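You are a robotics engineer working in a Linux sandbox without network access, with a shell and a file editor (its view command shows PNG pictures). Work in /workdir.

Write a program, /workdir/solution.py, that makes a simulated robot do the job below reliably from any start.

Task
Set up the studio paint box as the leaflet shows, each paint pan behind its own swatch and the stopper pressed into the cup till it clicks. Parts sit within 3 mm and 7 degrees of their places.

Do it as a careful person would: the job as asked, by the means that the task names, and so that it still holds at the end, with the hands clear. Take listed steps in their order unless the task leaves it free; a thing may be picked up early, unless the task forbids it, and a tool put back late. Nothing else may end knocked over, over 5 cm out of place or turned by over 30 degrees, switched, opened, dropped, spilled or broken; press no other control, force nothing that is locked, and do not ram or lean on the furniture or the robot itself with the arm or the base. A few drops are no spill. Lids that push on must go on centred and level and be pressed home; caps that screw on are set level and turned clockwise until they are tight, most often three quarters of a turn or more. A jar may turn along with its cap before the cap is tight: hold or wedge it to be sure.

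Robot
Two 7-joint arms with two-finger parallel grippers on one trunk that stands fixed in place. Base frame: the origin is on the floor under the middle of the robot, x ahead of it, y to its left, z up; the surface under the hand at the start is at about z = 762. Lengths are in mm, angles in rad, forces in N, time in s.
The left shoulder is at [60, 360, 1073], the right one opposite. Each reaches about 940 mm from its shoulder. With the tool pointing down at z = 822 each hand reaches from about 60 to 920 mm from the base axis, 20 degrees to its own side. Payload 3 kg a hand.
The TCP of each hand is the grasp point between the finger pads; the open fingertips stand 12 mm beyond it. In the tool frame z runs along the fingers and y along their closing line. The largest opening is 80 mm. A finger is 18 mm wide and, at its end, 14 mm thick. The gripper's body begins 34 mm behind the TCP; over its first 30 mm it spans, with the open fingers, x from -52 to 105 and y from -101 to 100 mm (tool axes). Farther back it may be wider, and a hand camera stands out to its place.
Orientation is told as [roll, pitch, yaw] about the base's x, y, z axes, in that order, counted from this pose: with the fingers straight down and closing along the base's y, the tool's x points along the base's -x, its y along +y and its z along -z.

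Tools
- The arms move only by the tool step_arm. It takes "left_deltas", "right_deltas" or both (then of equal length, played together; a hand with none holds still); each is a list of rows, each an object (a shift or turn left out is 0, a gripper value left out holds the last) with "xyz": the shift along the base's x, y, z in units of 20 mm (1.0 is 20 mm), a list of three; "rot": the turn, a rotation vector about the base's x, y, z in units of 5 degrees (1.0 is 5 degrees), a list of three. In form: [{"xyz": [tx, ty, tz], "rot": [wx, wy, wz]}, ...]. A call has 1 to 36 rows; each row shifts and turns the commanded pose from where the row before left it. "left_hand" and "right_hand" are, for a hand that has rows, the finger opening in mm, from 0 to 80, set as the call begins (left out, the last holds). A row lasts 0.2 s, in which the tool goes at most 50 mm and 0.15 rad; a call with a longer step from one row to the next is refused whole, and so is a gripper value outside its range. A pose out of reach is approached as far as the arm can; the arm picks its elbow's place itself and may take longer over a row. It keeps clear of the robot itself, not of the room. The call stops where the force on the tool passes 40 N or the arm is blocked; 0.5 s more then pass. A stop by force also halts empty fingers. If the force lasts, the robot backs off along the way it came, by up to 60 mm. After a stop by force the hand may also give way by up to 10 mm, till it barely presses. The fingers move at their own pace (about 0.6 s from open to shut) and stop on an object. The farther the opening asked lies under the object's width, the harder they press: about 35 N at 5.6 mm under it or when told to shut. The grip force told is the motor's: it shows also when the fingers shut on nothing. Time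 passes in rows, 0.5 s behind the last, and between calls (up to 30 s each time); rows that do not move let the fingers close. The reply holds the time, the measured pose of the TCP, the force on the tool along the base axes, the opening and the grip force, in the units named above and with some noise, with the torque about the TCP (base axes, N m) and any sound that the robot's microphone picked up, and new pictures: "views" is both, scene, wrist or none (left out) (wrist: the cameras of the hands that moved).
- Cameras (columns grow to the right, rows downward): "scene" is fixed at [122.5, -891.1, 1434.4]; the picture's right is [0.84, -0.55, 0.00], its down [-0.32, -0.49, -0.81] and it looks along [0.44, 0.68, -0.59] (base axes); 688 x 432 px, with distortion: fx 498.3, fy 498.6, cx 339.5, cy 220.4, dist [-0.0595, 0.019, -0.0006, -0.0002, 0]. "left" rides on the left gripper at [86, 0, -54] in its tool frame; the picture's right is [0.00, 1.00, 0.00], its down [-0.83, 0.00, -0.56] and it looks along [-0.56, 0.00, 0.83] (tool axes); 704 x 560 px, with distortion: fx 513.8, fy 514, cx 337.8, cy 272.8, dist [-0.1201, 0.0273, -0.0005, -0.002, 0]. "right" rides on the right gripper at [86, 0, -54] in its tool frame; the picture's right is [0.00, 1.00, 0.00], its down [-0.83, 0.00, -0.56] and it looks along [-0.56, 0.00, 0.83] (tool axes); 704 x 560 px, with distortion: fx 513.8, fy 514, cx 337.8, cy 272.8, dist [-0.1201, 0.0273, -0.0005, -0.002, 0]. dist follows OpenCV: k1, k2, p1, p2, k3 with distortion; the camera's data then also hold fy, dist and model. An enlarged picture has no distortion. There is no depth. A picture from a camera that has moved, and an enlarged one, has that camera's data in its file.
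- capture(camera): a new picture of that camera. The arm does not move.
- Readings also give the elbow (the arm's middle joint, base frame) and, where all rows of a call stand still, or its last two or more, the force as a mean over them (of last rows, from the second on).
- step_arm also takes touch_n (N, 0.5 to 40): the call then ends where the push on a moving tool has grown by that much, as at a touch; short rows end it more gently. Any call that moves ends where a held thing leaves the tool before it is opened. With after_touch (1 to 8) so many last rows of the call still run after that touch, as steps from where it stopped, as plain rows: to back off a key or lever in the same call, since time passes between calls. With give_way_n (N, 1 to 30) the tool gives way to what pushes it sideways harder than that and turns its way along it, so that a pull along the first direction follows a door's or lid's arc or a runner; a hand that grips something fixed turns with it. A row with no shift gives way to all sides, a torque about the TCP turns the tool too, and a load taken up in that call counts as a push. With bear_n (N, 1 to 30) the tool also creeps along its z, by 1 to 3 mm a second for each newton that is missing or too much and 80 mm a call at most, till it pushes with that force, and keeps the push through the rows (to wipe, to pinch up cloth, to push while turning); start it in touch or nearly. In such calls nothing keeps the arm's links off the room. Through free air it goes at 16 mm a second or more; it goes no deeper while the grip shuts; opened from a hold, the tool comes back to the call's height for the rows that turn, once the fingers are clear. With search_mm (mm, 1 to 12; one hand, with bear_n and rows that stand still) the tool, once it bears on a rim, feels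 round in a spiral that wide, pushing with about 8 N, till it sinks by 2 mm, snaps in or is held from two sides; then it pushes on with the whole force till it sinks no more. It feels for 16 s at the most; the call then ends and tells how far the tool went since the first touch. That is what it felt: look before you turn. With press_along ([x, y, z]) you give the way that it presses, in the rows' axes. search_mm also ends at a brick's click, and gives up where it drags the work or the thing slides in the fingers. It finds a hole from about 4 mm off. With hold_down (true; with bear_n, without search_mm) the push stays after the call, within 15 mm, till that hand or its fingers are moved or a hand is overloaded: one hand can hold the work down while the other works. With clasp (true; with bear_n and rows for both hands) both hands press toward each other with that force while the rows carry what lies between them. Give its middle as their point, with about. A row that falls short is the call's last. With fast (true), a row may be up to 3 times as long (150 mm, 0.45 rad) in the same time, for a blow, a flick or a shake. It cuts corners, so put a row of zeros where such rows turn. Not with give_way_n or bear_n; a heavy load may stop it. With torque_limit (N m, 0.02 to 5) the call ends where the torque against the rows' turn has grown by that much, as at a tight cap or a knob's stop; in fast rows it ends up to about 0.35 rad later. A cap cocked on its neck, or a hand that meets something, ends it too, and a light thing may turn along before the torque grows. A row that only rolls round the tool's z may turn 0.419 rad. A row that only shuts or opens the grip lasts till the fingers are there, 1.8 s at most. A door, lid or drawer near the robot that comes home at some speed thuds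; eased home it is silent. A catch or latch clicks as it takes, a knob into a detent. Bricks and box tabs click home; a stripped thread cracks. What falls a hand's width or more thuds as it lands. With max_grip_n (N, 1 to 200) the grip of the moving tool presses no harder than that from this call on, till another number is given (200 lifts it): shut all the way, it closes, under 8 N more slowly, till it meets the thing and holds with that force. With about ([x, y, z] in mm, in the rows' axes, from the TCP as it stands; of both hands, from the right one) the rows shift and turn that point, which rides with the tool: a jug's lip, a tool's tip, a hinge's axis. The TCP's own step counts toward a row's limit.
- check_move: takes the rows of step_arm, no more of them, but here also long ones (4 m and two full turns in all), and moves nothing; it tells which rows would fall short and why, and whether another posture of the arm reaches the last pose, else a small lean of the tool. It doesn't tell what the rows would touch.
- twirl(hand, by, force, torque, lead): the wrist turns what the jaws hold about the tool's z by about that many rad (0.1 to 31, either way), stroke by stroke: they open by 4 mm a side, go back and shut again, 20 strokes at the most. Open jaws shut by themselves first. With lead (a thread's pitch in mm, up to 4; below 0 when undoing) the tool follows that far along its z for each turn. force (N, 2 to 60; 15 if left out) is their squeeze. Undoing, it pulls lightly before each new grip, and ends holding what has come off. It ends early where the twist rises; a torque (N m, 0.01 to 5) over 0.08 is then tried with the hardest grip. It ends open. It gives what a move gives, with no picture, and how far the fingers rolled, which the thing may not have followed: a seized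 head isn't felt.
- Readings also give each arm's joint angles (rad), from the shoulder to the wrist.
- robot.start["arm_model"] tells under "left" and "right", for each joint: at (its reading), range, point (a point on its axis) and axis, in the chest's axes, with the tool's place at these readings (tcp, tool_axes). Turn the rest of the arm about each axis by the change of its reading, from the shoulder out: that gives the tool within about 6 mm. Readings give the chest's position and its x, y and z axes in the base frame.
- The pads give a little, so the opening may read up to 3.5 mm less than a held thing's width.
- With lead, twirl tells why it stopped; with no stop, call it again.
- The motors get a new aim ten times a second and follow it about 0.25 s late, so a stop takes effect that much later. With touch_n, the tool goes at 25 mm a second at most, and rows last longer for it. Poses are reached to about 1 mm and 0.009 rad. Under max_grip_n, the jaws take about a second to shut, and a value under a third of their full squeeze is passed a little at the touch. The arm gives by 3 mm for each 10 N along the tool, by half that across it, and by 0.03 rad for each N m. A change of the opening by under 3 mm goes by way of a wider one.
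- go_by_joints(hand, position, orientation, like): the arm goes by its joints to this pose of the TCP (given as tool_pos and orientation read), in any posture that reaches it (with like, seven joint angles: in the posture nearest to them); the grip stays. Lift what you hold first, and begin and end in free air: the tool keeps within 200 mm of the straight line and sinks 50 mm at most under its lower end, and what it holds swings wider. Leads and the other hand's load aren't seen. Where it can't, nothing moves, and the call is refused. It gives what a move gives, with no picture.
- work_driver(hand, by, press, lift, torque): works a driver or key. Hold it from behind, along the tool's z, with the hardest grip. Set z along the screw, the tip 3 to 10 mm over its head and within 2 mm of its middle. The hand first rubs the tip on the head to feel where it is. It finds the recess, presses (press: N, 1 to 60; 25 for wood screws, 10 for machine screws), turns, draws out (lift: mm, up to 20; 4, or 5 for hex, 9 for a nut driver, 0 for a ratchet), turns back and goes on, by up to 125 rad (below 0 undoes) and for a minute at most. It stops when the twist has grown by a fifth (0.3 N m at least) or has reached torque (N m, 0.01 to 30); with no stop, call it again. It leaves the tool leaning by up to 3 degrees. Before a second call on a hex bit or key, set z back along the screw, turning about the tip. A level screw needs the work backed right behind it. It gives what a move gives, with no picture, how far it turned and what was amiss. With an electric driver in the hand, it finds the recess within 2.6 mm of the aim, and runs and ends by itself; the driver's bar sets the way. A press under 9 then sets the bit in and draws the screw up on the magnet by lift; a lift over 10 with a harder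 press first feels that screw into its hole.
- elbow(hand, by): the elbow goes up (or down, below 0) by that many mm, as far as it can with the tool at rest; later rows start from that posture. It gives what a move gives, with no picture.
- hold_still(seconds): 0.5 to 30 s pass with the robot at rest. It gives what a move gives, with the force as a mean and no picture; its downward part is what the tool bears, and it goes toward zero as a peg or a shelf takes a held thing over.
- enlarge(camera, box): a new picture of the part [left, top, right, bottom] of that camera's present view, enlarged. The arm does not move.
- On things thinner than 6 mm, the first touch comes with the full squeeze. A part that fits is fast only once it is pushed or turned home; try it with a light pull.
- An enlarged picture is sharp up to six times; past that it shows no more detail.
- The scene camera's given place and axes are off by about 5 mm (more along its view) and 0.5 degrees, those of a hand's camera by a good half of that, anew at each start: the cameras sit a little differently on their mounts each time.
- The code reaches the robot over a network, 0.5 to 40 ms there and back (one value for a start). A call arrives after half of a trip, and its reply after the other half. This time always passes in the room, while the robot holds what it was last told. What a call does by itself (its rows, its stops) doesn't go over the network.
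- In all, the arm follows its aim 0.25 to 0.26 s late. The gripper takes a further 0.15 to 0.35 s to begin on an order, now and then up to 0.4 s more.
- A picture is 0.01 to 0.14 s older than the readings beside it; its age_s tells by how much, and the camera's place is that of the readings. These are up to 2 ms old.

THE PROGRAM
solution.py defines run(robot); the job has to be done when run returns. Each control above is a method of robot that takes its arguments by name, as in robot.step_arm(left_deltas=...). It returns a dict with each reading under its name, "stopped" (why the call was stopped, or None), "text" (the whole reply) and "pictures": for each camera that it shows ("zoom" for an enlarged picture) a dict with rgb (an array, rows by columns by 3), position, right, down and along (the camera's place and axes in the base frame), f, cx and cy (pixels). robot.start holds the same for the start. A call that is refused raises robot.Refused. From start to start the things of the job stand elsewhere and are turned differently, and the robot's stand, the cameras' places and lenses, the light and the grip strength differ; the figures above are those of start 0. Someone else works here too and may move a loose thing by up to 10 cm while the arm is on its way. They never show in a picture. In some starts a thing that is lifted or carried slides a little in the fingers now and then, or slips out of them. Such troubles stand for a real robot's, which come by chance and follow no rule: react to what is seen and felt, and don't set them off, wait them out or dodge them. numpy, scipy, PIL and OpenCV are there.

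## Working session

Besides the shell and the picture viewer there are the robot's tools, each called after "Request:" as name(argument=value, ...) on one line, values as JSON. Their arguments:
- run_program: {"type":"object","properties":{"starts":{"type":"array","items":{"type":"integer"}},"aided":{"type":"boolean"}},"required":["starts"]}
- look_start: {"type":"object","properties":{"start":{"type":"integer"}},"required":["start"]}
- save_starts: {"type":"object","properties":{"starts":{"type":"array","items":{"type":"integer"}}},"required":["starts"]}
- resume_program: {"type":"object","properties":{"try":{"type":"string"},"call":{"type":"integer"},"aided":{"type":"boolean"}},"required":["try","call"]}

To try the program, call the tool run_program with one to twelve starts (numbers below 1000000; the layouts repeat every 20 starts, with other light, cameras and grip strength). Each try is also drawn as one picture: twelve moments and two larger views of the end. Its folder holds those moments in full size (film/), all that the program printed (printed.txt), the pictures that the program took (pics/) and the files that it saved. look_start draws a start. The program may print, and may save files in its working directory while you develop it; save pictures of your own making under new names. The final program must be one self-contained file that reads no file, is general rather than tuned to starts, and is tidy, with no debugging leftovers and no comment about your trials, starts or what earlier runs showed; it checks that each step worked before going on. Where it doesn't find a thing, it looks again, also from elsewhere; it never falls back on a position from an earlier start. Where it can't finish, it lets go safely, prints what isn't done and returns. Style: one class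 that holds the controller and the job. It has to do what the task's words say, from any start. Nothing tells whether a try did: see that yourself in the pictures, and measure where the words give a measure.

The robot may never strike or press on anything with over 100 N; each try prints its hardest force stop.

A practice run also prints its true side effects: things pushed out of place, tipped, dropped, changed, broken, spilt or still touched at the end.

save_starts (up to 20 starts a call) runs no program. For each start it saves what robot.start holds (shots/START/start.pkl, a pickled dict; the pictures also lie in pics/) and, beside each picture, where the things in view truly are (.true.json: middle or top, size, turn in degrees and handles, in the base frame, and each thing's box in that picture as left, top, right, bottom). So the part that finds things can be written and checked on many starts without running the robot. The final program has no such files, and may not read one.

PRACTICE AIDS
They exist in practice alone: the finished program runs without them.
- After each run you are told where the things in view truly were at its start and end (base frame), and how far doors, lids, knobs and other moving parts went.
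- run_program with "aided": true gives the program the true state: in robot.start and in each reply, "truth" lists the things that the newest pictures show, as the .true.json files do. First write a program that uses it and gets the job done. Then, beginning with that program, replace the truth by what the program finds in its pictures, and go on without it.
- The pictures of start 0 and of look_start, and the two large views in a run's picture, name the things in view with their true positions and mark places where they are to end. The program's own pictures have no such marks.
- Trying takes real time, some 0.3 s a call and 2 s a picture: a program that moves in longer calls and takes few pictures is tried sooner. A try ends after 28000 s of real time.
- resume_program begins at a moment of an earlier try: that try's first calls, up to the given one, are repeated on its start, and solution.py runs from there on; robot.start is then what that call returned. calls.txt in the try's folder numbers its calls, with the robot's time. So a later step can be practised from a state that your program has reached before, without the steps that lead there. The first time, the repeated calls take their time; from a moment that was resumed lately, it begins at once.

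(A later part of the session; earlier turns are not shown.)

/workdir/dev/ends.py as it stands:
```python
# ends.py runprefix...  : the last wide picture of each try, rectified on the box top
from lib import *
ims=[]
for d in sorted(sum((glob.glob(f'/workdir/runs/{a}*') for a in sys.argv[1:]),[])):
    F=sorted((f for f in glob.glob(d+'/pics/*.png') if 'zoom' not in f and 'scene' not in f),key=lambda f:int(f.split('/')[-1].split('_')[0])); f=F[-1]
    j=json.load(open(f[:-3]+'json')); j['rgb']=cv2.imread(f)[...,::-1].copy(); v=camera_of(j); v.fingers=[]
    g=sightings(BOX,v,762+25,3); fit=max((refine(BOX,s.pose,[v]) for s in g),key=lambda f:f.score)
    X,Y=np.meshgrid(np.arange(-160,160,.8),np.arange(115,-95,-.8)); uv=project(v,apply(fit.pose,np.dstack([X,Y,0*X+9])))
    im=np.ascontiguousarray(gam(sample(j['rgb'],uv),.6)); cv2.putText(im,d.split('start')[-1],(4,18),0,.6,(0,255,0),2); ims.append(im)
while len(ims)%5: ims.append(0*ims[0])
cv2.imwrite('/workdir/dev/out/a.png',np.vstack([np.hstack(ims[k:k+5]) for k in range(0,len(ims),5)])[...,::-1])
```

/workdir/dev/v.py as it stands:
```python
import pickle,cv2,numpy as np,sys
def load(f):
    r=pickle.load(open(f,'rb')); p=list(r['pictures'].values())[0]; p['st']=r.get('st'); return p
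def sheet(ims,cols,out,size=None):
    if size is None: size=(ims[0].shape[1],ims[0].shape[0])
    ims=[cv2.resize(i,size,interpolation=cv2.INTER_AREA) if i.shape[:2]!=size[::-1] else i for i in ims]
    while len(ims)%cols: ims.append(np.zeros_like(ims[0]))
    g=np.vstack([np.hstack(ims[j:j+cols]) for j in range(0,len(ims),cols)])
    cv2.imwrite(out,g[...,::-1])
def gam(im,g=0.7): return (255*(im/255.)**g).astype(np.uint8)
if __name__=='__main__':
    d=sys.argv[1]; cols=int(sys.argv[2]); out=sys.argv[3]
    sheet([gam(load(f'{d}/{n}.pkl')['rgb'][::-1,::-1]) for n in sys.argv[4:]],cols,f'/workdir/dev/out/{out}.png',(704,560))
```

View /workdir/dev/out/a.png

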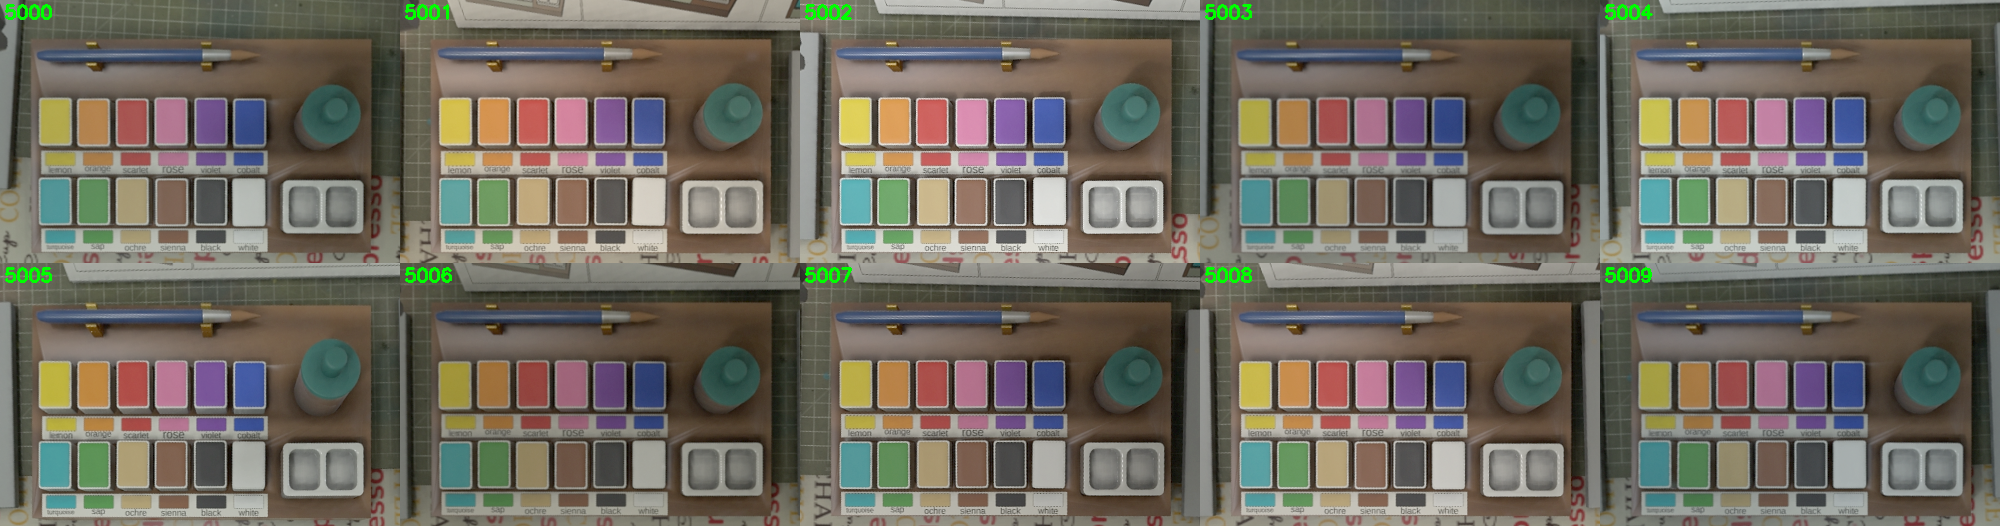

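View /workdir/runs/014_start5006/film.png

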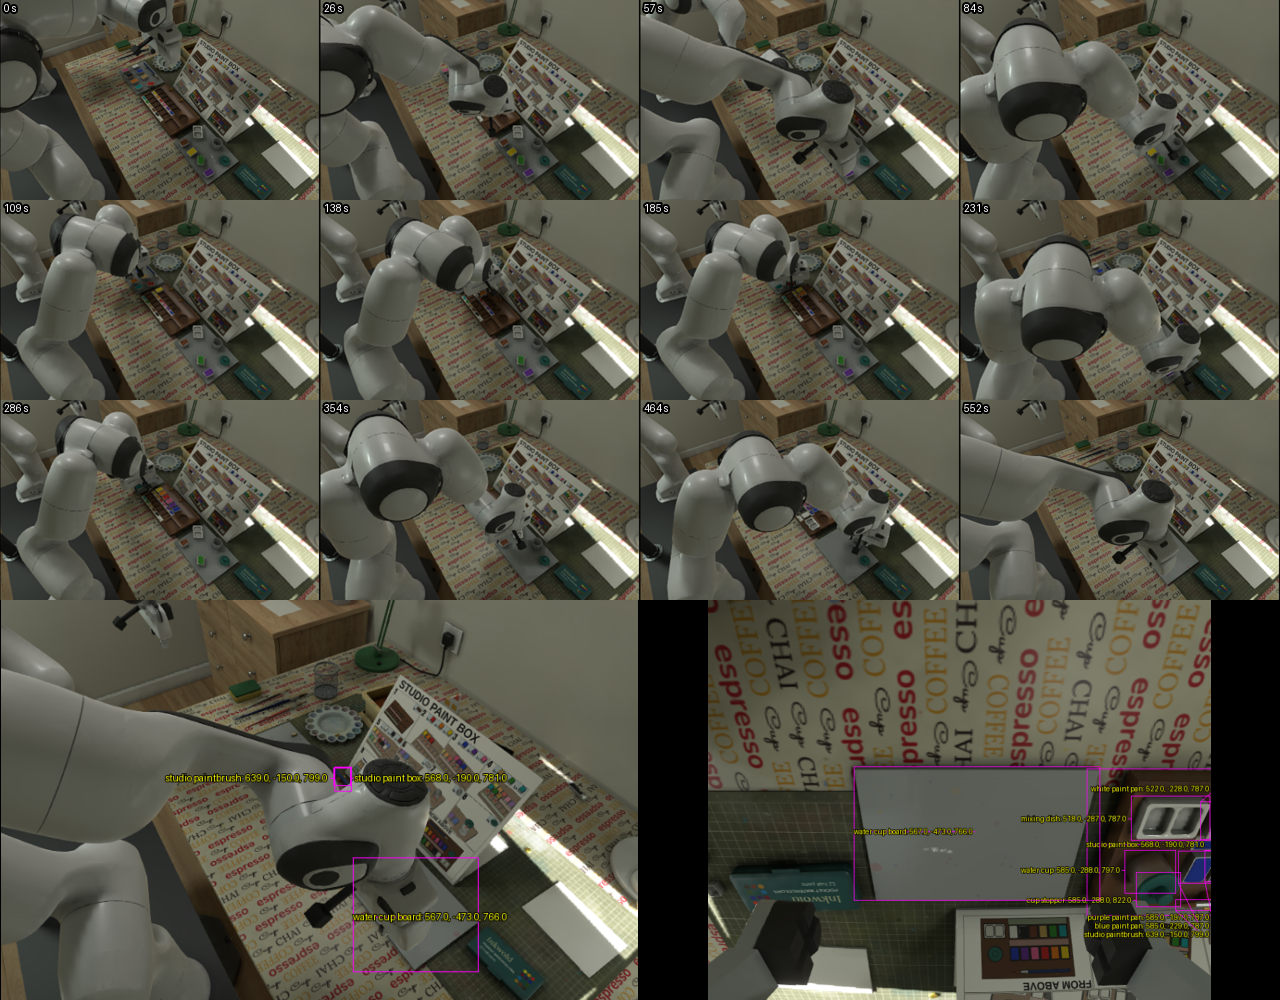

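Request:
run_program(starts=[5010,5011,5012,5013,5014,5015,5016,5017,5018,5019])

```text
start 5010: the program ran to its end; ended at 576 s after 396 calls; force stops 0; side effects: none; picture: runs/015_start5010/film.png
truly, at the start (base frame, mm): studio paint box middle [708.0, -236.0, 781.0], turned -94.0 degrees; yellow paint pan middle [659.0, -496.0, 778.0], turned -87.0 degrees; orange paint pan middle [659.0, 16.0, 778.0], turned -92.0 degrees; red paint pan middle [741.0, -41.0, 778.0], turned -79.0 degrees; pink paint pan middle [659.0, 124.0, 778.0], turned -95.0 degrees; purple paint pan middle [659.0, -604.0, 778.0], turned -95.0 degrees; blue paint pan middle [725.0, 70.0, 778.0], turned -93.0 degrees; teal paint pan middle [670.0, -52.0, 778.0], turned 25.0 degrees; green paint pan middle [659.0, -550.0, 778.0], turned -91.0 degrees; beige paint pan middle [725.0, 16.0, 778.0], turned -86.0 degrees; brown paint pan middle [659.0, -442.0, 778.0], turned -94.0 degrees; black paint pan middle [659.0, 70.0, 778.0], turned -88.0 degrees; white paint pan middle [725.0, 124.0, 778.0], turned -89.0 degrees; mixing dish middle [740.0, -439.0, 779.0], turned -43.0 degrees; water cup middle [752.0, -533.0, 789.0], turned -90.0 degrees; studio paintbrush middle [785.0, 40.0, 782.0], turned 180.0 degrees
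truly, at the end (base frame, mm): studio paint box middle [708.0, -235.0, 781.0], turned -94.0 degrees; yellow paint pan middle [734.0, -121.0, 787.0], turned -94.0 degrees; orange paint pan middle [732.0, -151.0, 787.0], turned -94.0 degrees; red paint pan middle [730.0, -183.0, 787.0], turned -94.0 degrees; pink paint pan middle [728.0, -213.0, 787.0], turned -94.0 degrees; purple paint pan middle [725.0, -244.0, 787.0], turned -94.0 degrees; blue paint pan middle [723.0, -275.0, 787.0], turned -94.0 degrees; teal paint pan middle [670.0, -117.0, 787.0], turned -94.0 degrees; green paint pan middle [668.0, -147.0, 787.0], turned -94.0 degrees; beige paint pan middle [666.0, -178.0, 787.0], turned -94.0 degrees; brown paint pan middle [664.0, -209.0, 787.0], turned -94.0 degrees; black paint pan middle [662.0, -240.0, 787.0], turned -94.0 degrees; white paint pan middle [659.0, -271.0, 787.0], turned -94.0 degrees; mixing dish middle [651.0, -329.0, 787.0], turned 86.0 degrees; water cup middle [719.0, -335.0, 797.0], turned -78.0 degrees; studio paintbrush middle [781.0, -201.0, 799.0], turned 176.0 degrees
The paint box is set up.

start 5011: the program ran to its end; ended at 549 s after 406 calls; force stops 0; side effects: none; picture: runs/015_start5011/film.png
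truly, at the start (base frame, mm): studio paint box middle [628.0, -241.0, 781.0], turned -84.0 degrees; yellow paint pan middle [609.0, -496.0, 778.0], turned -87.0 degrees; orange paint pan middle [609.0, 16.0, 778.0], turned -92.0 degrees; red paint pan middle [675.0, -38.0, 778.0], turned -90.0 degrees; pink paint pan middle [609.0, 124.0, 778.0], turned -95.0 degrees; purple paint pan middle [609.0, -604.0, 778.0], turned -95.0 degrees; blue paint pan middle [675.0, 70.0, 778.0], turned -93.0 degrees; teal paint pan middle [609.0, -38.0, 778.0], turned -85.0 degrees; green paint pan middle [609.0, -550.0, 778.0], turned -91.0 degrees; beige paint pan middle [675.0, 16.0, 778.0], turned -86.0 degrees; brown paint pan middle [617.0, -427.0, 778.0], turned 93.0 degrees; black paint pan middle [609.0, 70.0, 778.0], turned -88.0 degrees; white paint pan middle [675.0, 124.0, 778.0], turned -89.0 degrees; mixing dish middle [702.0, -455.0, 779.0], turned -90.0 degrees; water cup middle [711.0, -536.0, 789.0], turned 139.0 degrees; studio paintbrush middle [735.0, 40.0, 782.0], turned 180.0 degrees
truly, at the end (base frame, mm): studio paint box middle [628.0, -241.0, 781.0], turned -84.0 degrees; yellow paint pan middle [634.0, -123.0, 786.0], turned -84.0 degrees; orange paint pan middle [638.0, -154.0, 786.0], turned -84.0 degrees; red paint pan middle [640.0, -185.0, 786.0], turned -84.0 degrees; pink paint pan middle [643.0, -216.0, 786.0], turned -84.0 degrees; purple paint pan middle [647.0, -247.0, 786.0], turned -84.0 degrees; blue paint pan middle [649.0, -278.0, 786.0], turned -84.0 degrees; teal paint pan middle [571.0, -131.0, 785.0], turned -84.0 degrees; beige paint pan middle [577.0, -191.0, 785.0], turned -84.0 degrees; brown paint pan middle [580.0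, -222.0, 785.0], turned 96.0 degrees; black paint pan middle [584.0, -253.0, 785.0], turned -84.0 degrees; white paint pan middle [586.0, -284.0, 785.0], turned -86.0 degrees; mixing dish middle [588.0, -343.0, 785.0], turned 95.0 degrees; water cup middle [656.0, -337.0, 797.0], turned 161.0 degrees; studio paintbrush middle [693.0, -194.0, 799.0], turned -174.0 degrees; cup stopper middle [656.0, -337.0, 821.0], turned -70.0 degrees
The paint box is set up.

start 5012: the program ran to its end; ended at 556 s after 406 calls; force stops 0; side effects: none; picture: runs/015_start5012/film.png
truly, at the start (base frame, mm): studio paint box middle [589.0, -251.0, 781.0], turned -88.0 degrees; yellow paint pan middle [579.0, -498.0, 778.0], turned 93.0 degrees; orange paint pan middle [559.0, 16.0, 778.0], turned -92.0 degrees; red paint pan middle [625.0, -38.0, 778.0], turned -90.0 degrees; pink paint pan middle [559.0, 124.0, 778.0], turned -95.0 degrees; purple paint pan middle [559.0, -604.0, 778.0], turned -95.0 degrees; blue paint pan middle [625.0, 70.0, 778.0], turned -93.0 degrees; teal paint pan middle [559.0, -38.0, 778.0], turned -85.0 degrees; green paint pan middle [559.0, -550.0, 778.0], turned -91.0 degrees; beige paint pan middle [625.0, 16.0, 778.0], turned -86.0 degrees; brown paint pan middle [559.0, -442.0, 778.0], turned -94.0 degrees; black paint pan middle [559.0, 70.0, 778.0], turned -88.0 degrees; white paint pan middle [625.0, 124.0, 778.0], turned -89.0 degrees; mixing dish middle [668.0, -454.0, 779.0], turned 81.0 degrees; water cup middle [652.0, -533.0, 789.0], turned -90.0 degrees; studio paintbrush middle [685.0, 40.0, 782.0], turned 180.0 degrees
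truly, at the end (base frame, mm): studio paint box middle [589.0, -251.0, 781.0], turned -88.0 degrees; yellow paint pan middle [603.0, -135.0, 786.0], turned 92.0 degrees; orange paint pan middle [604.0, -166.0, 786.0], turned -88.0 degrees; red paint pan middle [606.0, -197.0, 786.0], turned -88.0 degrees; pink paint pan middle [606.0, -227.0, 786.0], turned -88.0 degrees; purple paint pan middle [606.0, -258.0, 786.0], turned -88.0 degrees; blue paint pan middle [608.0, -290.0, 786.0], turned -88.0 degrees; teal paint pan middle [540.0, -137.0, 785.0], turned -88.0 degrees; green paint pan middle [540.0, -168.0, 785.0], turned -88.0 degrees; beige paint pan middle [541.0, -199.0, 785.0], turned -88.0 degrees; brown paint pan middle [542.0, -229.0, 785.0], turned -89.0 degrees; black paint pan middle [543.0, -261.0, 785.0], turned -88.0 degrees; white paint pan middle [544.0, -291.0, 785.0], turned -88.0 degrees; mixing dish middle [542.0, -351.0, 785.0], turned 92.0 degrees; water cup middle [609.0, -349.0, 796.0], turned -73.0 degrees; studio paintbrush middle [658.0, -210.0, 799.0], turned -178.0 degrees
The paint box is set up.

start 5013: the program ran to its end; ended at 541 s after 390 calls; force stops 0; side effects: none; picture: runs/015_start5013/film.png
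truly, at the start (base frame, mm): studio paint box middle [667.0, -290.0, 781.0], turned -90.0 degrees; yellow paint pan middle [609.0, -546.0, 778.0], turned -87.0 degrees; orange paint pan middle [609.0, -34.0, 778.0], turned -92.0 degrees; red paint pan middle [675.0, -88.0, 778.0], turned -90.0 degrees; pink paint pan middle [609.0, 74.0, 778.0], turned -95.0 degrees; purple paint pan middle [609.0, -654.0, 778.0], turned -95.0 degrees; blue paint pan middle [675.0, 20.0, 778.0], turned -93.0 degrees; teal paint pan middle [596.0, -82.0, 778.0], turned 63.0 degrees; green paint pan middle [609.0, -600.0, 778.0], turned -91.0 degrees; beige paint pan middle [675.0, -34.0, 778.0], turned -86.0 degrees; brown paint pan middle [608.0, -483.0, 778.0], turned 5.0 degrees; black paint pan middle [609.0, 20.0, 778.0], turned -88.0 degrees; white paint pan middle [675.0, 74.0, 778.0], turned -89.0 degrees; mixing dish middle [702.0, -505.0, 779.0], turned -90.0 degrees; water cup middle [702.0, -583.0, 789.0], turned -90.0 degrees; studio paintbrush middle [735.0, -10.0, 782.0], turned -180.0 degrees
truly, at the end (base frame, mm): studio paint box middle [667.0, -290.0, 781.0], turned -90.0 degrees; yellow paint pan middle [685.0, -174.0, 787.0], turned -90.0 degrees; orange paint pan middle [685.0, -205.0, 787.0], turned -90.0 degrees; red paint pan middle [685.0, -236.0, 787.0], turned -90.0 degrees; pink paint pan middle [685.0, -267.0, 787.0], turned -90.0 degrees; purple paint pan middle [685.0, -298.0, 787.0], turned -90.0 degrees; blue paint pan middle [684.0, -329.0, 787.0], turned -90.0 degrees; teal paint pan middle [621.0, -174.0, 787.0], turned 90.0 degrees; green paint pan middle [621.0, -205.0, 787.0], turned -91.0 degrees; beige paint pan middle [620.0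, -236.0, 787.0], turned -90.0 degrees; brown paint pan middle [621.0, -267.0, 787.0], turned 90.0 degrees; black paint pan middle [621.0, -297.0, 787.0], turned -90.0 degrees; white paint pan middle [620.0, -328.0, 787.0], turned -90.0 degrees; mixing dish middle [616.0, -388.0, 787.0], turned -90.0 degrees; water cup middle [685.0, -388.0, 797.0], turned -75.0 degrees; studio paintbrush middle [738.0, -251.0, 798.0], turned 180.0 degrees
The paint box is set up.

start 5014: the program ran to its end; ended at 692 s after 450 calls; force stops 0; side effects: none; picture: runs/015_start5014/film.png
truly, at the start (base frame, mm): studio paint box middle [712.0, -202.0, 781.0], turned -92.0 degrees; yellow paint pan middle [659.0, -446.0, 778.0], turned -87.0 degrees; orange paint pan middle [659.0, 66.0, 778.0], turned -92.0 degrees; red paint pan middle [725.0, 12.0, 778.0], turned -90.0 degrees; pink paint pan middle [659.0, 174.0, 778.0], turned -95.0 degrees; purple paint pan middle [675.0, -554.0, 778.0], turned -1.0 degrees; blue paint pan middle [725.0, 120.0, 778.0], turned -93.0 degrees; teal paint pan middle [659.0, 12.0, 778.0], turned -85.0 degrees; green paint pan middle [659.0, -500.0, 778.0], turned -91.0 degrees; beige paint pan middle [725.0, 66.0, 778.0], turned -86.0 degrees; brown paint pan middle [659.0, -392.0, 778.0], turned -94.0 degrees; black paint pan middle [659.0, 120.0, 778.0], turned -88.0 degrees; white paint pan middle [725.0, 174.0, 778.0], turned -89.0 degrees; mixing dish middle [840.0, -556.0, 775.0], turned -22.0 degrees; water cup middle [752.0, -483.0, 789.0], turned -90.0 degrees; studio paintbrush middle [785.0, 90.0, 782.0], turned 180.0 degrees
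truly, at the end (base frame, mm): studio paint box middle [712.0, -202.0, 781.0], turned -92.0 degrees; yellow paint pan middle [735.0, -87.0, 787.0], turned -92.0 degrees; orange paint pan middle [734.0, -118.0, 787.0], turned -92.0 degrees; red paint pan middle [732.0, -148.0, 787.0], turned -92.0 degrees; pink paint pan middle [731.0, -180.0, 787.0], turned -92.0 degrees; purple paint pan middle [730.0, -211.0, 787.0], turned 88.0 degrees; blue paint pan middle [729.0, -241.0, 787.0], turned -92.0 degrees; teal paint pan middle [671.0, -85.0, 787.0], turned -92.0 degrees; green paint pan middle [670.0, -115.0, 787.0], turned -92.0 degrees; beige paint pan middle [669.0, -146.0, 787.0], turned -92.0 degrees; brown paint pan middle [668.0, -177.0, 787.0], turned -92.0 degrees; black paint pan middle [666.0, -208.0, 787.0], turned -92.0 degrees; white paint pan middle [665.0, -239.0, 787.0], turned -93.0 degrees; mixing dish middle [658.0, -298.0, 787.0], turned 88.0 degrees; water cup middle [727.0, -301.0, 797.0], turned -77.0 degrees; studio paintbrush middle [784.0, -164.0, 799.0], turned 178.0 degrees
Trying again: the pink pan slipped out of the fingers
The paint box is set up.

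start 5015: the program ran to its end; ended at 570 s after 430 calls; force stops 0; side effects: none; picture: runs/015_start5015/film.png
truly, at the start (base frame, mm): studio paint box middle [561.0, -183.0, 781.0], turned -92.0 degrees; yellow paint pan middle [509.0, -446.0, 778.0], turned -87.0 degrees; orange paint pan middle [509.0, 66.0, 778.0], turned -92.0 degrees; red paint pan middle [575.0, 12.0, 778.0], turned -90.0 degrees; pink paint pan middle [509.0, 174.0, 778.0], turned -95.0 degrees; purple paint pan middle [509.0, -554.0, 778.0], turned -95.0 degrees; blue paint pan middle [575.0, 120.0, 778.0], turned -93.0 degrees; teal paint pan middle [509.0, 12.0, 778.0], turned -85.0 degrees; green paint pan middle [509.0, -500.0, 778.0], turned -91.0 degrees; beige paint pan middle [575.0, 66.0, 778.0], turned -86.0 degrees; brown paint pan middle [509.0, -392.0, 778.0], turned -94.0 degrees; black paint pan middle [509.0, 120.0, 778.0], turned -88.0 degrees; white paint pan middle [584.0, 190.0, 778.0], turned 42.0 degrees; mixing dish middle [588.0, -402.0, 779.0], turned -1.0 degrees; water cup middle [602.0, -483.0, 789.0], turned -90.0 degrees; studio paintbrush middle [635.0, 90.0, 782.0], turned 180.0 degrees
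truly, at the end (base frame, mm): studio paint box middle [562.0, -183.0, 781.0], turned -92.0 degrees; yellow paint pan middle [584.0, -68.0, 787.0], turned -93.0 degrees; orange paint pan middle [583.0, -98.0, 787.0], turned -92.0 degrees; red paint pan middle [582.0, -130.0, 787.0], turned -92.0 degrees; pink paint pan middle [580.0, -160.0, 787.0], turned -92.0 degrees; purple paint pan middle [579.0, -191.0, 787.0], turned -93.0 degrees; blue paint pan middle [578.0, -222.0, 787.0], turned -92.0 degrees; teal paint pan middle [520.0, -65.0, 787.0], turned -92.0 degrees; beige paint pan middle [518.0, -127.0, 787.0], turned -92.0 degrees; black paint pan middle [515.0, -188.0, 787.0], turned -92.0 degrees; white paint pan middle [514.0, -220.0, 787.0], turned 88.0 degrees; mixing dish middle [507.0, -279.0, 787.0], turned 87.0 degrees; water cup middle [576.0, -282.0, 797.0], turned -61.0 degrees; studio paintbrush middle [634.0, -146.0, 799.0], turned 177.0 degrees; cup stopper middle [576.0, -282.0, 822.0], turned -58.0 degrees; water cup board middle [567.0, -473.0, 766.0], turned -90.0 degrees
Trying again: the stopper is not where it was
The paint box is set up.

start 5016: the program ran to its end; ended at 836 s after 467 calls; force stops 0; side effects: none; picture: runs/015_start5016/film.png
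truly, at the start (base frame, mm): studio paint box middle [560.0, -146.0, 781.0], turned -89.0 degrees; yellow paint pan middle [509.0, -396.0, 778.0], turned -87.0 degrees; orange paint pan middle [509.0, 116.0, 778.0], turned -92.0 degrees; red paint pan middle [575.0, 62.0, 778.0], turned -90.0 degrees; pink paint pan middle [509.0, 224.0, 778.0], turned -95.0 degrees; purple paint pan middle [509.0, -504.0, 778.0], turned -95.0 degrees; blue paint pan middle [568.0, 164.0, 778.0], turned 175.0 degrees; teal paint pan middle [509.0, 62.0, 778.0], turned -85.0 degrees; green paint pan middle [509.0, -450.0, 778.0], turned -91.0 degrees; beige paint pan middle [575.0, 116.0, 778.0], turned -86.0 degrees; brown paint pan middle [509.0, -342.0, 778.0], turned -94.0 degrees; black paint pan middle [509.0, 170.0, 778.0], turned -88.0 degrees; white paint pan middle [577.0, 238.0, 778.0], turned -176.0 degrees; mixing dish middle [602.0, -355.0, 779.0], turned -90.0 degrees; water cup middle [602.0, -433.0, 789.0], turned -90.0 degrees; studio paintbrush middle [635.0, 140.0, 782.0], turned -180.0 degrees
truly, at the end (base frame, mm): studio paint box middle [560.0, -146.0, 781.0], turned -89.0 degrees; yellow paint pan middle [575.0, -29.0, 787.0], turned -89.0 degrees; orange paint pan middle [576.0, -61.0, 787.0], turned -89.0 degrees; red paint pan middle [577.0, -91.0, 787.0], turned -88.0 degrees; pink paint pan middle [578.0, -123.0, 787.0], turned -88.0 degrees; purple paint pan middle [579.0, -153.0, 787.0], turned -89.0 degrees; blue paint pan middle [579.0, -185.0, 787.0], turned 91.0 degrees; teal paint pan middle [511.0, -31.0, 787.0], turned -89.0 degrees; green paint pan middle [512.0, -61.0, 787.0], turned -89.0 degrees; beige paint pan middle [513.0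, -93.0, 787.0], turned -89.0 degrees; brown paint pan middle [514.0, -123.0, 787.0], turned -89.0 degrees; black paint pan middle [515.0, -155.0, 787.0], turned -88.0 degrees; white paint pan middle [516.0, -186.0, 787.0], turned 92.0 degrees; mixing dish middle [513.0, -245.0, 787.0], turned -89.0 degrees; water cup middle [581.0, -243.0, 797.0], turned -58.0 degrees; studio paintbrush middle [630.0, -104.0, 799.0], turned -178.0 degrees
Trying again: the yellow pan slipped out of the fingers
Trying again: the blue pan slipped out of the fingers
The paint box is set up.

start 5017: the program ran to its end; ended at 530 s after 384 calls; force stops 0; side effects: none; picture: runs/015_start5017/film.png
truly, at the start (base frame, mm): studio paint box middle [627.0, -197.0, 781.0], turned -91.0 degrees; yellow paint pan middle [609.0, -446.0, 778.0], turned -87.0 degrees; orange paint pan middle [609.0, 84.0, 778.0], turned -92.0 degrees; red paint pan middle [674.0, 30.0, 778.0], turned -90.0 degrees; pink paint pan middle [609.0, 192.0, 778.0], turned -95.0 degrees; purple paint pan middle [626.0, -564.0, 778.0], turned -130.0 degrees; blue paint pan middle [675.0, 138.0, 778.0], turned -93.0 degrees; teal paint pan middle [608.0, 30.0, 778.0], turned -85.0 degrees; green paint pan middle [609.0, -500.0, 778.0], turned -91.0 degrees; beige paint pan middle [675.0, 84.0, 778.0], turned -86.0 degrees; brown paint pan middle [609.0, -392.0, 778.0], turned -94.0 degrees; black paint pan middle [609.0, 138.0, 778.0], turned -88.0 degrees; white paint pan middle [675.0, 192.0, 778.0], turned -89.0 degrees; mixing dish middle [719.0, -431.0, 779.0], turned -3.0 degrees; water cup middle [720.0, -495.0, 789.0], turned 1.0 degrees; studio paintbrush middle [735.0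, 108.0, 782.0], turned 180.0 degrees
truly, at the end (base frame, mm): studio paint box middle [627.0, -197.0, 781.0], turned -91.0 degrees; yellow paint pan middle [646.0, -81.0, 786.0], turned -90.0 degrees; orange paint pan middle [646.0, -112.0, 786.0], turned -91.0 degrees; red paint pan middle [645.0, -143.0, 786.0], turned -91.0 degrees; pink paint pan middle [645.0, -174.0, 786.0], turned -91.0 degrees; purple paint pan middle [645.0, -205.0, 786.0], turned -91.0 degrees; blue paint pan middle [644.0, -236.0, 786.0], turned -91.0 degrees; teal paint pan middle [583.0, -80.0, 785.0], turned -91.0 degrees; green paint pan middle [583.0, -112.0, 785.0], turned -91.0 degrees; beige paint pan middle [581.0, -142.0, 785.0], turned -91.0 degrees; brown paint pan middle [581.0, -173.0, 785.0], turned -91.0 degrees; black paint pan middle [581.0, -204.0, 785.0], turned -91.0 degrees; white paint pan middle [580.0, -235.0, 785.0], turned -90.0 degrees; mixing dish middle [576.0, -295.0, 785.0], turned 89.0 degrees; water cup middle [644.0, -295.0, 797.0], turned 15.0 degrees; studio paintbrush middle [698.0, -159.0, 799.0], turned 180.0 degrees
The paint box is set up.

start 5018: the program ran to its end; ended at 536 s after 383 calls; force stops 0; side effects: none; picture: runs/015_start5018/film.png
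truly, at the start (base frame, mm): studio paint box middle [638.0, -185.0, 781.0], turned -88.0 degrees; yellow paint pan middle [609.0, -446.0, 778.0], turned -87.0 degrees; orange paint pan middle [609.0, 66.0, 778.0], turned -92.0 degrees; red paint pan middle [675.0, 12.0, 778.0], turned -90.0 degrees; pink paint pan middle [609.0, 174.0, 778.0], turned -95.0 degrees; purple paint pan middle [609.0, -554.0, 778.0], turned -95.0 degrees; blue paint pan middle [675.0, 120.0, 778.0], turned -93.0 degrees; teal paint pan middle [609.0, 12.0, 778.0], turned -85.0 degrees; green paint pan middle [599.0, -506.0, 778.0], turned 180.0 degrees; beige paint pan middle [675.0, 66.0, 778.0], turned -86.0 degrees; brown paint pan middle [609.0, -392.0, 778.0], turned -94.0 degrees; black paint pan middle [609.0, 120.0, 778.0], turned -88.0 degrees; white paint pan middle [675.0, 174.0, 778.0], turned -89.0 degrees; mixing dish middle [700.0, -383.0, 779.0], turned -145.0 degrees; water cup middle [702.0, -483.0, 789.0], turned -90.0 degrees; studio paintbrush middle [735.0, 90.0, 782.0], turned 180.0 degrees
truly, at the end (base frame, mm): studio paint box middle [640.0, -185.0, 781.0], turned -87.0 degrees; yellow paint pan middle [652.0, -68.0, 786.0], turned -87.0 degrees; orange paint pan middle [654.0, -98.0, 786.0], turned -87.0 degrees; red paint pan middle [655.0, -130.0, 786.0], turned -88.0 degrees; pink paint pan middle [656.0, -160.0, 786.0], turned -87.0 degrees; purple paint pan middle [658.0, -191.0, 786.0], turned -87.0 degrees; blue paint pan middle [659.0, -223.0, 786.0], turned -87.0 degrees; teal paint pan middle [588.0, -70.0, 785.0], turned -87.0 degrees; green paint pan middle [590.0, -101.0, 785.0], turned -87.0 degrees; beige paint pan middle [591.0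, -133.0, 785.0], turned -87.0 degrees; brown paint pan middle [593.0, -164.0, 785.0], turned -87.0 degrees; black paint pan middle [594.0, -194.0, 785.0], turned -87.0 degrees; white paint pan middle [596.0, -226.0, 785.0], turned -87.0 degrees; mixing dish middle [595.0, -285.0, 785.0], turned -87.0 degrees; water cup middle [663.0, -282.0, 797.0], turned -73.0 degrees; studio paintbrush middle [708.0, -142.0, 799.0], turned -177.0 degrees
The paint box is set up.

start 5019: the program ran to its end; ended at 592 s after 395 calls; force stops 0; side effects: none; picture: runs/015_start5019/film.png
truly, at the start (base frame, mm): studio paint box middle [648.0, -135.0, 781.0], turned -91.0 degrees; yellow paint pan middle [609.0, -396.0, 778.0], turned -87.0 degrees; orange paint pan middle [609.0, 116.0, 778.0], turned -92.0 degrees; red paint pan middle [675.0, 62.0, 778.0], turned -90.0 degrees; pink paint pan middle [609.0, 224.0, 778.0], turned -95.0 degrees; purple paint pan middle [609.0, -504.0, 778.0], turned -95.0 degrees; blue paint pan middle [675.0, 170.0, 778.0], turned -93.0 degrees; teal paint pan middle [609.0, 62.0, 778.0], turned -85.0 degrees; green paint pan middle [609.0, -450.0, 778.0], turned -91.0 degrees; beige paint pan middle [687.0, 122.0, 778.0], turned -165.0 degrees; brown paint pan middle [609.0, -342.0, 778.0], turned -94.0 degrees; black paint pan middle [609.0, 170.0, 778.0], turned -88.0 degrees; white paint pan middle [675.0, 224.0, 778.0], turned -89.0 degrees; mixing dish middle [704.0, -338.0, 779.0], turned -144.0 degrees; water cup middle [702.0, -433.0, 789.0], turned -90.0 degrees; studio paintbrush middle [735.0, 140.0, 782.0], turned -180.0 degrees
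truly, at the end (base frame, mm): studio paint box middle [648.0, -135.0, 782.0], turned -91.0 degrees; yellow paint pan middle [669.0, -19.0, 788.0], turned -91.0 degrees; orange paint pan middle [668.0, -51.0, 788.0], turned -91.0 degrees; red paint pan middle [667.0, -81.0, 787.0], turned -91.0 degrees; pink paint pan middle [667.0, -112.0, 787.0], turned -91.0 degrees; purple paint pan middle [666.0, -143.0, 787.0], turned -91.0 degrees; blue paint pan middle [665.0, -174.0, 787.0], turned -91.0 degrees; teal paint pan middle [604.0, -19.0, 786.0], turned -91.0 degrees; green paint pan middle [604.0, -49.0, 786.0], turned -91.0 degrees; beige paint pan middle [603.0, -80.0, 786.0], turned 88.0 degrees; brown paint pan middle [602.0, -111.0, 786.0], turned -91.0 degrees; black paint pan middle [602.0, -142.0, 786.0], turned -91.0 degrees; white paint pan middle [602.0, -173.0, 785.0], turned -91.0 degrees; mixing dish middle [596.0, -232.0, 785.0], turned -91.0 degrees; water cup middle [664.0, -234.0, 797.0], turned -76.0 degrees; studio paintbrush middle [718.0, -98.0, 800.0], turned 178.0 degrees
The paint box is set up.
```

```bash
cd /workdir/dev && python ends.py 015 && cd .. && for d in runs/014_* runs/015_*; do echo "$d $(cmp -s $d/solution.py solution.py && echo same) snaps=$(grep -ciE 'snap|click' $d/calls.txt) thuds=$(grep -ci thud $d/calls.txt)"; done; head -3 runs/015_start5016/calls.txt | cut -c1-300
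```

```text
runs/014_start5000 same snaps=0 thuds=0
runs/014_start5001 same snaps=0 thuds=0
runs/014_start5002 same snaps=0 thuds=0
runs/014_start5003 same snaps=0 thuds=0
runs/014_start5004 same snaps=0 thuds=0
runs/014_start5005 same snaps=0 thuds=0
runs/014_start5006 same snaps=0 thuds=0
runs/014_start5007 same snaps=0 thuds=0
runs/014_start5008 same snaps=0 thuds=0
runs/014_start5009 same snaps=0 thuds=0
runs/015_start5010 same snaps=0 thuds=0
runs/015_start5011 same snaps=0 thuds=0
runs/015_start5012 same snaps=0 thuds=0
runs/015_start5013 same snaps=0 thuds=0
runs/015_start5014 same snaps=0 thuds=0
runs/015_start5015 same snaps=0 thuds=0
runs/015_start5016 same snaps=0 thuds=0
runs/015_start5017 same snaps=0 thuds=0
runs/015_start5018 same snaps=0 thuds=0
runs/015_start5019 same snaps=0 thuds=0
1 2.5 s step_arm
2 4.0 s step_arm
3 4.1 s capture
```

View /workdir/dev/out/a.png

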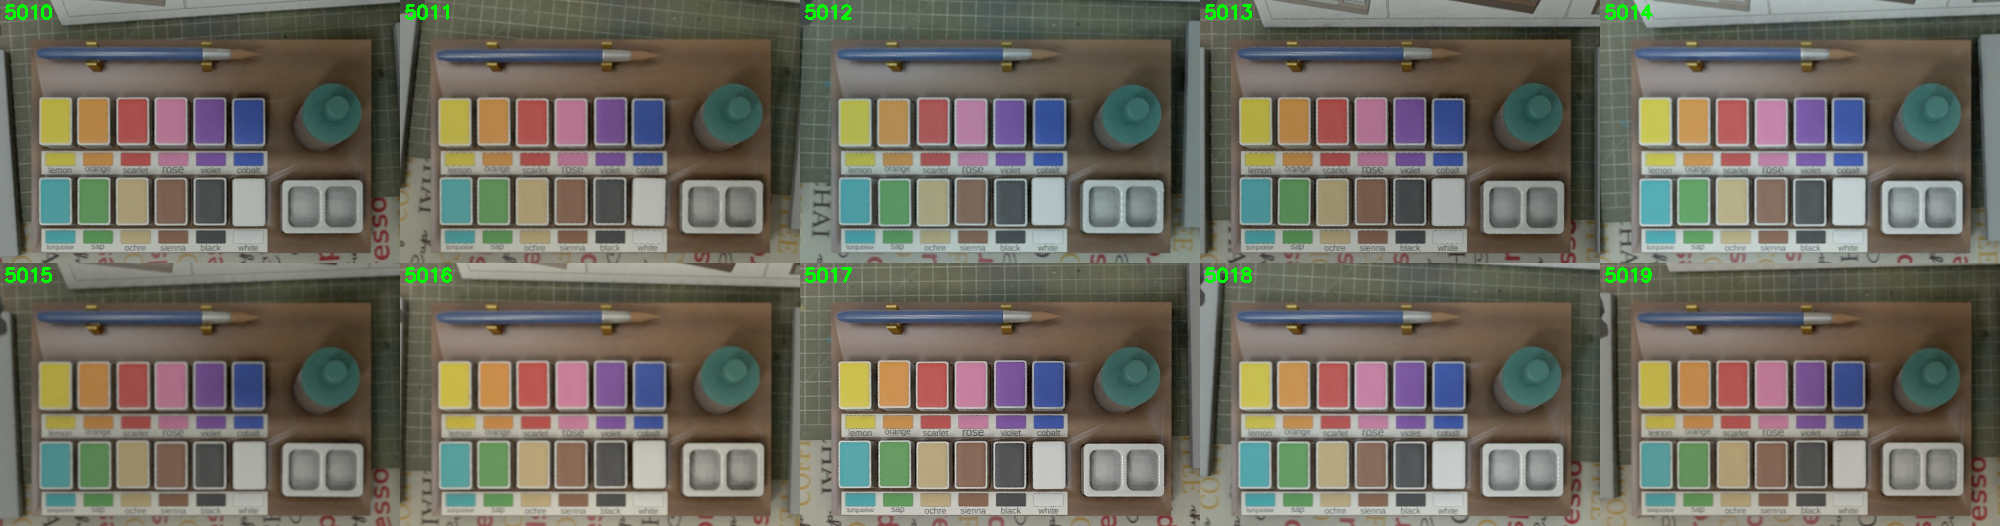

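```bash
cd /workdir && mkdir -p keep && cp solution.py keep/solution_20of20.py && cp -r src keep/src_20of20 && cat dev/build.sh && cat dev/drop.py && ls dev && for d in runs/013_*; do echo $d; tail -2 $d/printed.txt; done
```

```text
#!/bin/bash
cd /workdir; cat src/geo.py src/vis.py src/shapes.py src/job.py > solution.py
if [ "$1" != final ]; then cat dev/dbg.py >> solution.py; echo "STOP = '$1'" >> solution.py; [ -n "$2" ] && cat $2 >> solution.py; fi
python3 -c "import solution"
# practice only: lets parts go on the way, to exercise the recovery
ROUGH = 0.3
SHARE = {'white pan': 0.5, 'dish': 0.5, 'cup': 0.6, 'stopper': 0.6, 'brush': 1.0}
PANS = 0.1
Base = Dev
class Dev(Base):
    def __init__(s, robot):
        super().__init__(robot); s.rng = np.random.default_rng(int(abs(sum(robot.start['right_tool_pos']) * 1000) + time.time()) % 2**31); s.dropped = set(); s.rummaged = 0
    def check_box(s, part, turn):
        if part.name in s.dropped or s.rng.random() > SHARE.get(part.name, PANS):
            s.dropped.add(part.name); return super().check_box(part, turn)
        s.dropped.add(part.name)
        goal = s.aloft(part, s.box @ part.seat @ turn, 20)
        u, v, _ = apply(inv(s.box), goal[:3, 3]); via = pose(s.box[:3, :3] @ (np.clip(u, -116, 25) - u, np.clip(v, -46, 0) - v, 0)) @ goal
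        poses = [s.tool] + s.path([via, goal], 30)
        k = int(s.rng.integers(len(poses) // 4, len(poses))); rough = s.rng.random() < ROUGH and part.shape is not BRUSH
        here = poses[k]; d = (poses[min(k + 1, len(poses) - 1)][:3, 3] - here[:3, 3])
        if rough:
            tilted = raised(here, s.rng.uniform(10, 30)) @ pose(pitch=s.rng.uniform(30, 45))
            if s.strain(s.arm, tilted) < np.inf and apart(moved(s.hand_solids(80), tilted), s.obstacles(s.table, part), 10): here = tilted
            else: here = raised(here, 25)
        s.travel(here)
        s.load = None; s.say('DROP', part.name, 'rough' if rough else 'plain', P(part.pose), d)
        s.step([{'xyz': (d / 20).tolist()}] * 2, min(80, part.width + 25))
        part.pose = s.tool @ part.hold
        s.lose(part, 'was dropped')
    def rummage(s, part, target):
        s.rummaged += 1
        if s.rummaged > 2: raise Mishap('dev: not found')
        super().rummage(part, target)
    def find_again(s, part):
        s.rummaged = 0
        try: super().find_again(part)
        except Mishap as e:
            if 'dev' not in str(e): raise
    def aim(s, *a, **k):
        return super().aim(*a, **k)
ba.py
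base.py
build.sh
dbg.py
drop.py
e1.py
e2.py
e3.py
e40.py
e41.py
e42.py
e43.py
e44.py
e45.py
e46.py
e47.py
e48.py
ed.py
ends.py
geo.py
lib.py
out
sec.sh
sh.py
src_run008
src_run009
t1.py
t10.py
t11.py
t12.py
t13.py
t14.py
t15.py
t16.py
t17.py
t18.py
t19.py
t2.py
t20.py
t21.py
t22.py
t23.py
t24.py
t25.py
t3.py
t30.py
t31.py
t32.py
t33.py
t34.py
t35.py
t36.py
t37.py
t38.py
t39.py
t4.py
t40.py
t41.py
t42.py
t43.py
t5.py
t6.py
t7.py
t8.py
t9.py
v.py
vis.py
runs/013_start141
The paint box is set up.
runs/013_start145
The paint box is set up.
runs/013_start146
Cannot go on: the brush cannot be put in its place
Not done: brush
runs/013_start148
The paint box is set up.
runs/013_start152
The paint box is set up.
runs/013_start155
Cannot go on: the brush cannot be put in its place
Not done: brush
runs/013_start157
Cannot go on: the brush cannot be put in its place
Not done: brush
runs/013_start159
The paint box is set up.
```

```bash
cd /workdir && cat dev/ed.py dev/lib.py dev/sec.sh; cat dev/devlog.py 2>/dev/null | head -120
```

```text
V='/workdir/src/vis.py';S='/workdir/src/shapes.py';J='/workdir/src/job.py';G='/workdir/src/geo.py';D='/workdir/dev/dbg.py'
def sub(f,a,b):
    s=open(f).read(); assert s.count(a)==1,(f,s.count(a),a); open(f,'w').write(s.replace(a,b))
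def between(f,a,b,new):
    s=open(f).read(); assert s.count(a)==1,(f,s.count(a),a); i=s.index(a); j=s.index(b,i+len(a)) if b else len(s); open(f,'w').write(s[:i]+new+s[j:])
import sys,time,json,pickle,glob; sys.path.insert(0,'/workdir/dev')
exec(''.join(open(f'/workdir/src/{n}.py').read() for n in ('geo','vis','shapes','job')))
from v import load,sheet,gam
np.set_printoptions(suppress=True,linewidth=200,precision=2)
def rundir(r):
    a,_,b=str(r).partition('.'); return sorted(glob.glob(f'/workdir/runs/{int(a):03d}_start'+(b or '*')))[0]
_V={}
def metas(r):
    if r not in _V: _V[r]={m['n']:m for m in pickle.load(open(rundir(r)+'/views.pkl','rb'))}
    return _V[r]
def getview(r,n):
    m=metas(r)[n]; F=sorted((f for f in glob.glob(f'{rundir(r)}/pics/*.png') if int(f.split('/')[-1].split('_')[0])>0),key=lambda f:int(f.split('/')[-1].split('_')[0])); f=F[list(metas(r)).index(n)]
    j=json.load(open(f[:-3]+'json')); j['rgb']=cv2.imread(f)[...,::-1].copy()
    v=camera_of(j); v.raw=j['rgb']; v.eye=m['eye']; v.mounted=m['mounted']; v.fingers=moved(fingers(round(m['opening'])),m['tool']); v.m=m; return v
def around(v,but=None):
    m=v.m; S=[] if m['box'] is None else moved(BOX.solids,m['box'])
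    for p in parts_in_order():
        if m['parts'][p.name] is not None and p.name!=but: S+=moved(p.shape.solids,m['parts'][p.name])
    return S
def draw(view,items,g=.7,title=''):
    im=np.ascontiguousarray(gam(view.raw,g)[::-1,::-1]); H,W=im.shape[:2]
    for it in items:
        shape,T=it[:2]
        P,_,c,_=model_edges(shape,T,view,[])
        if len(P)==0: continue
        uv=[W-1,H-1]-project(view,apply(T,P))
        for (u,v),k in zip(uv,c): cv2.circle(im,(int(round(u*16)),int(round(v*16))),12,(255,0,0) if k<=0 else (255,255,0),-1,cv2.LINE_AA,4)
        if len(it)>2: cv2.putText(im,it[2],(max(0,int(uv[:,0].min())),max(12,int(uv[:,1].min())-2)),0,.45,(0,255,255),1,cv2.LINE_AA)
    cv2.putText(im,title,(5,H-8),0,.6,(0,255,0),2,cv2.LINE_AA)
    return im
def Pz(T): return '(%.1f %.1f %.1f y%.1f t%.1f)' % (*T[:3, 3], heading(T), angle(T[:3, 2], (0, 0, 1)))
#!/bin/bash
# sec.sh run_start pattern count [width]
f=$(ls -d /workdir/runs/$1*)/log.txt; n=$(grep -n "$2" $f | head -1 | cut -d: -f1); echo "######## $1 $2"
sed -n "$n,\$p" $f | grep -v -E "missing|scan |  box .* True" | head -$3 | sed -E 's/ t[0-9]+ r[0-9]+\]/]/; s/ +/ /g' | cut -c1-${4:-170}
```

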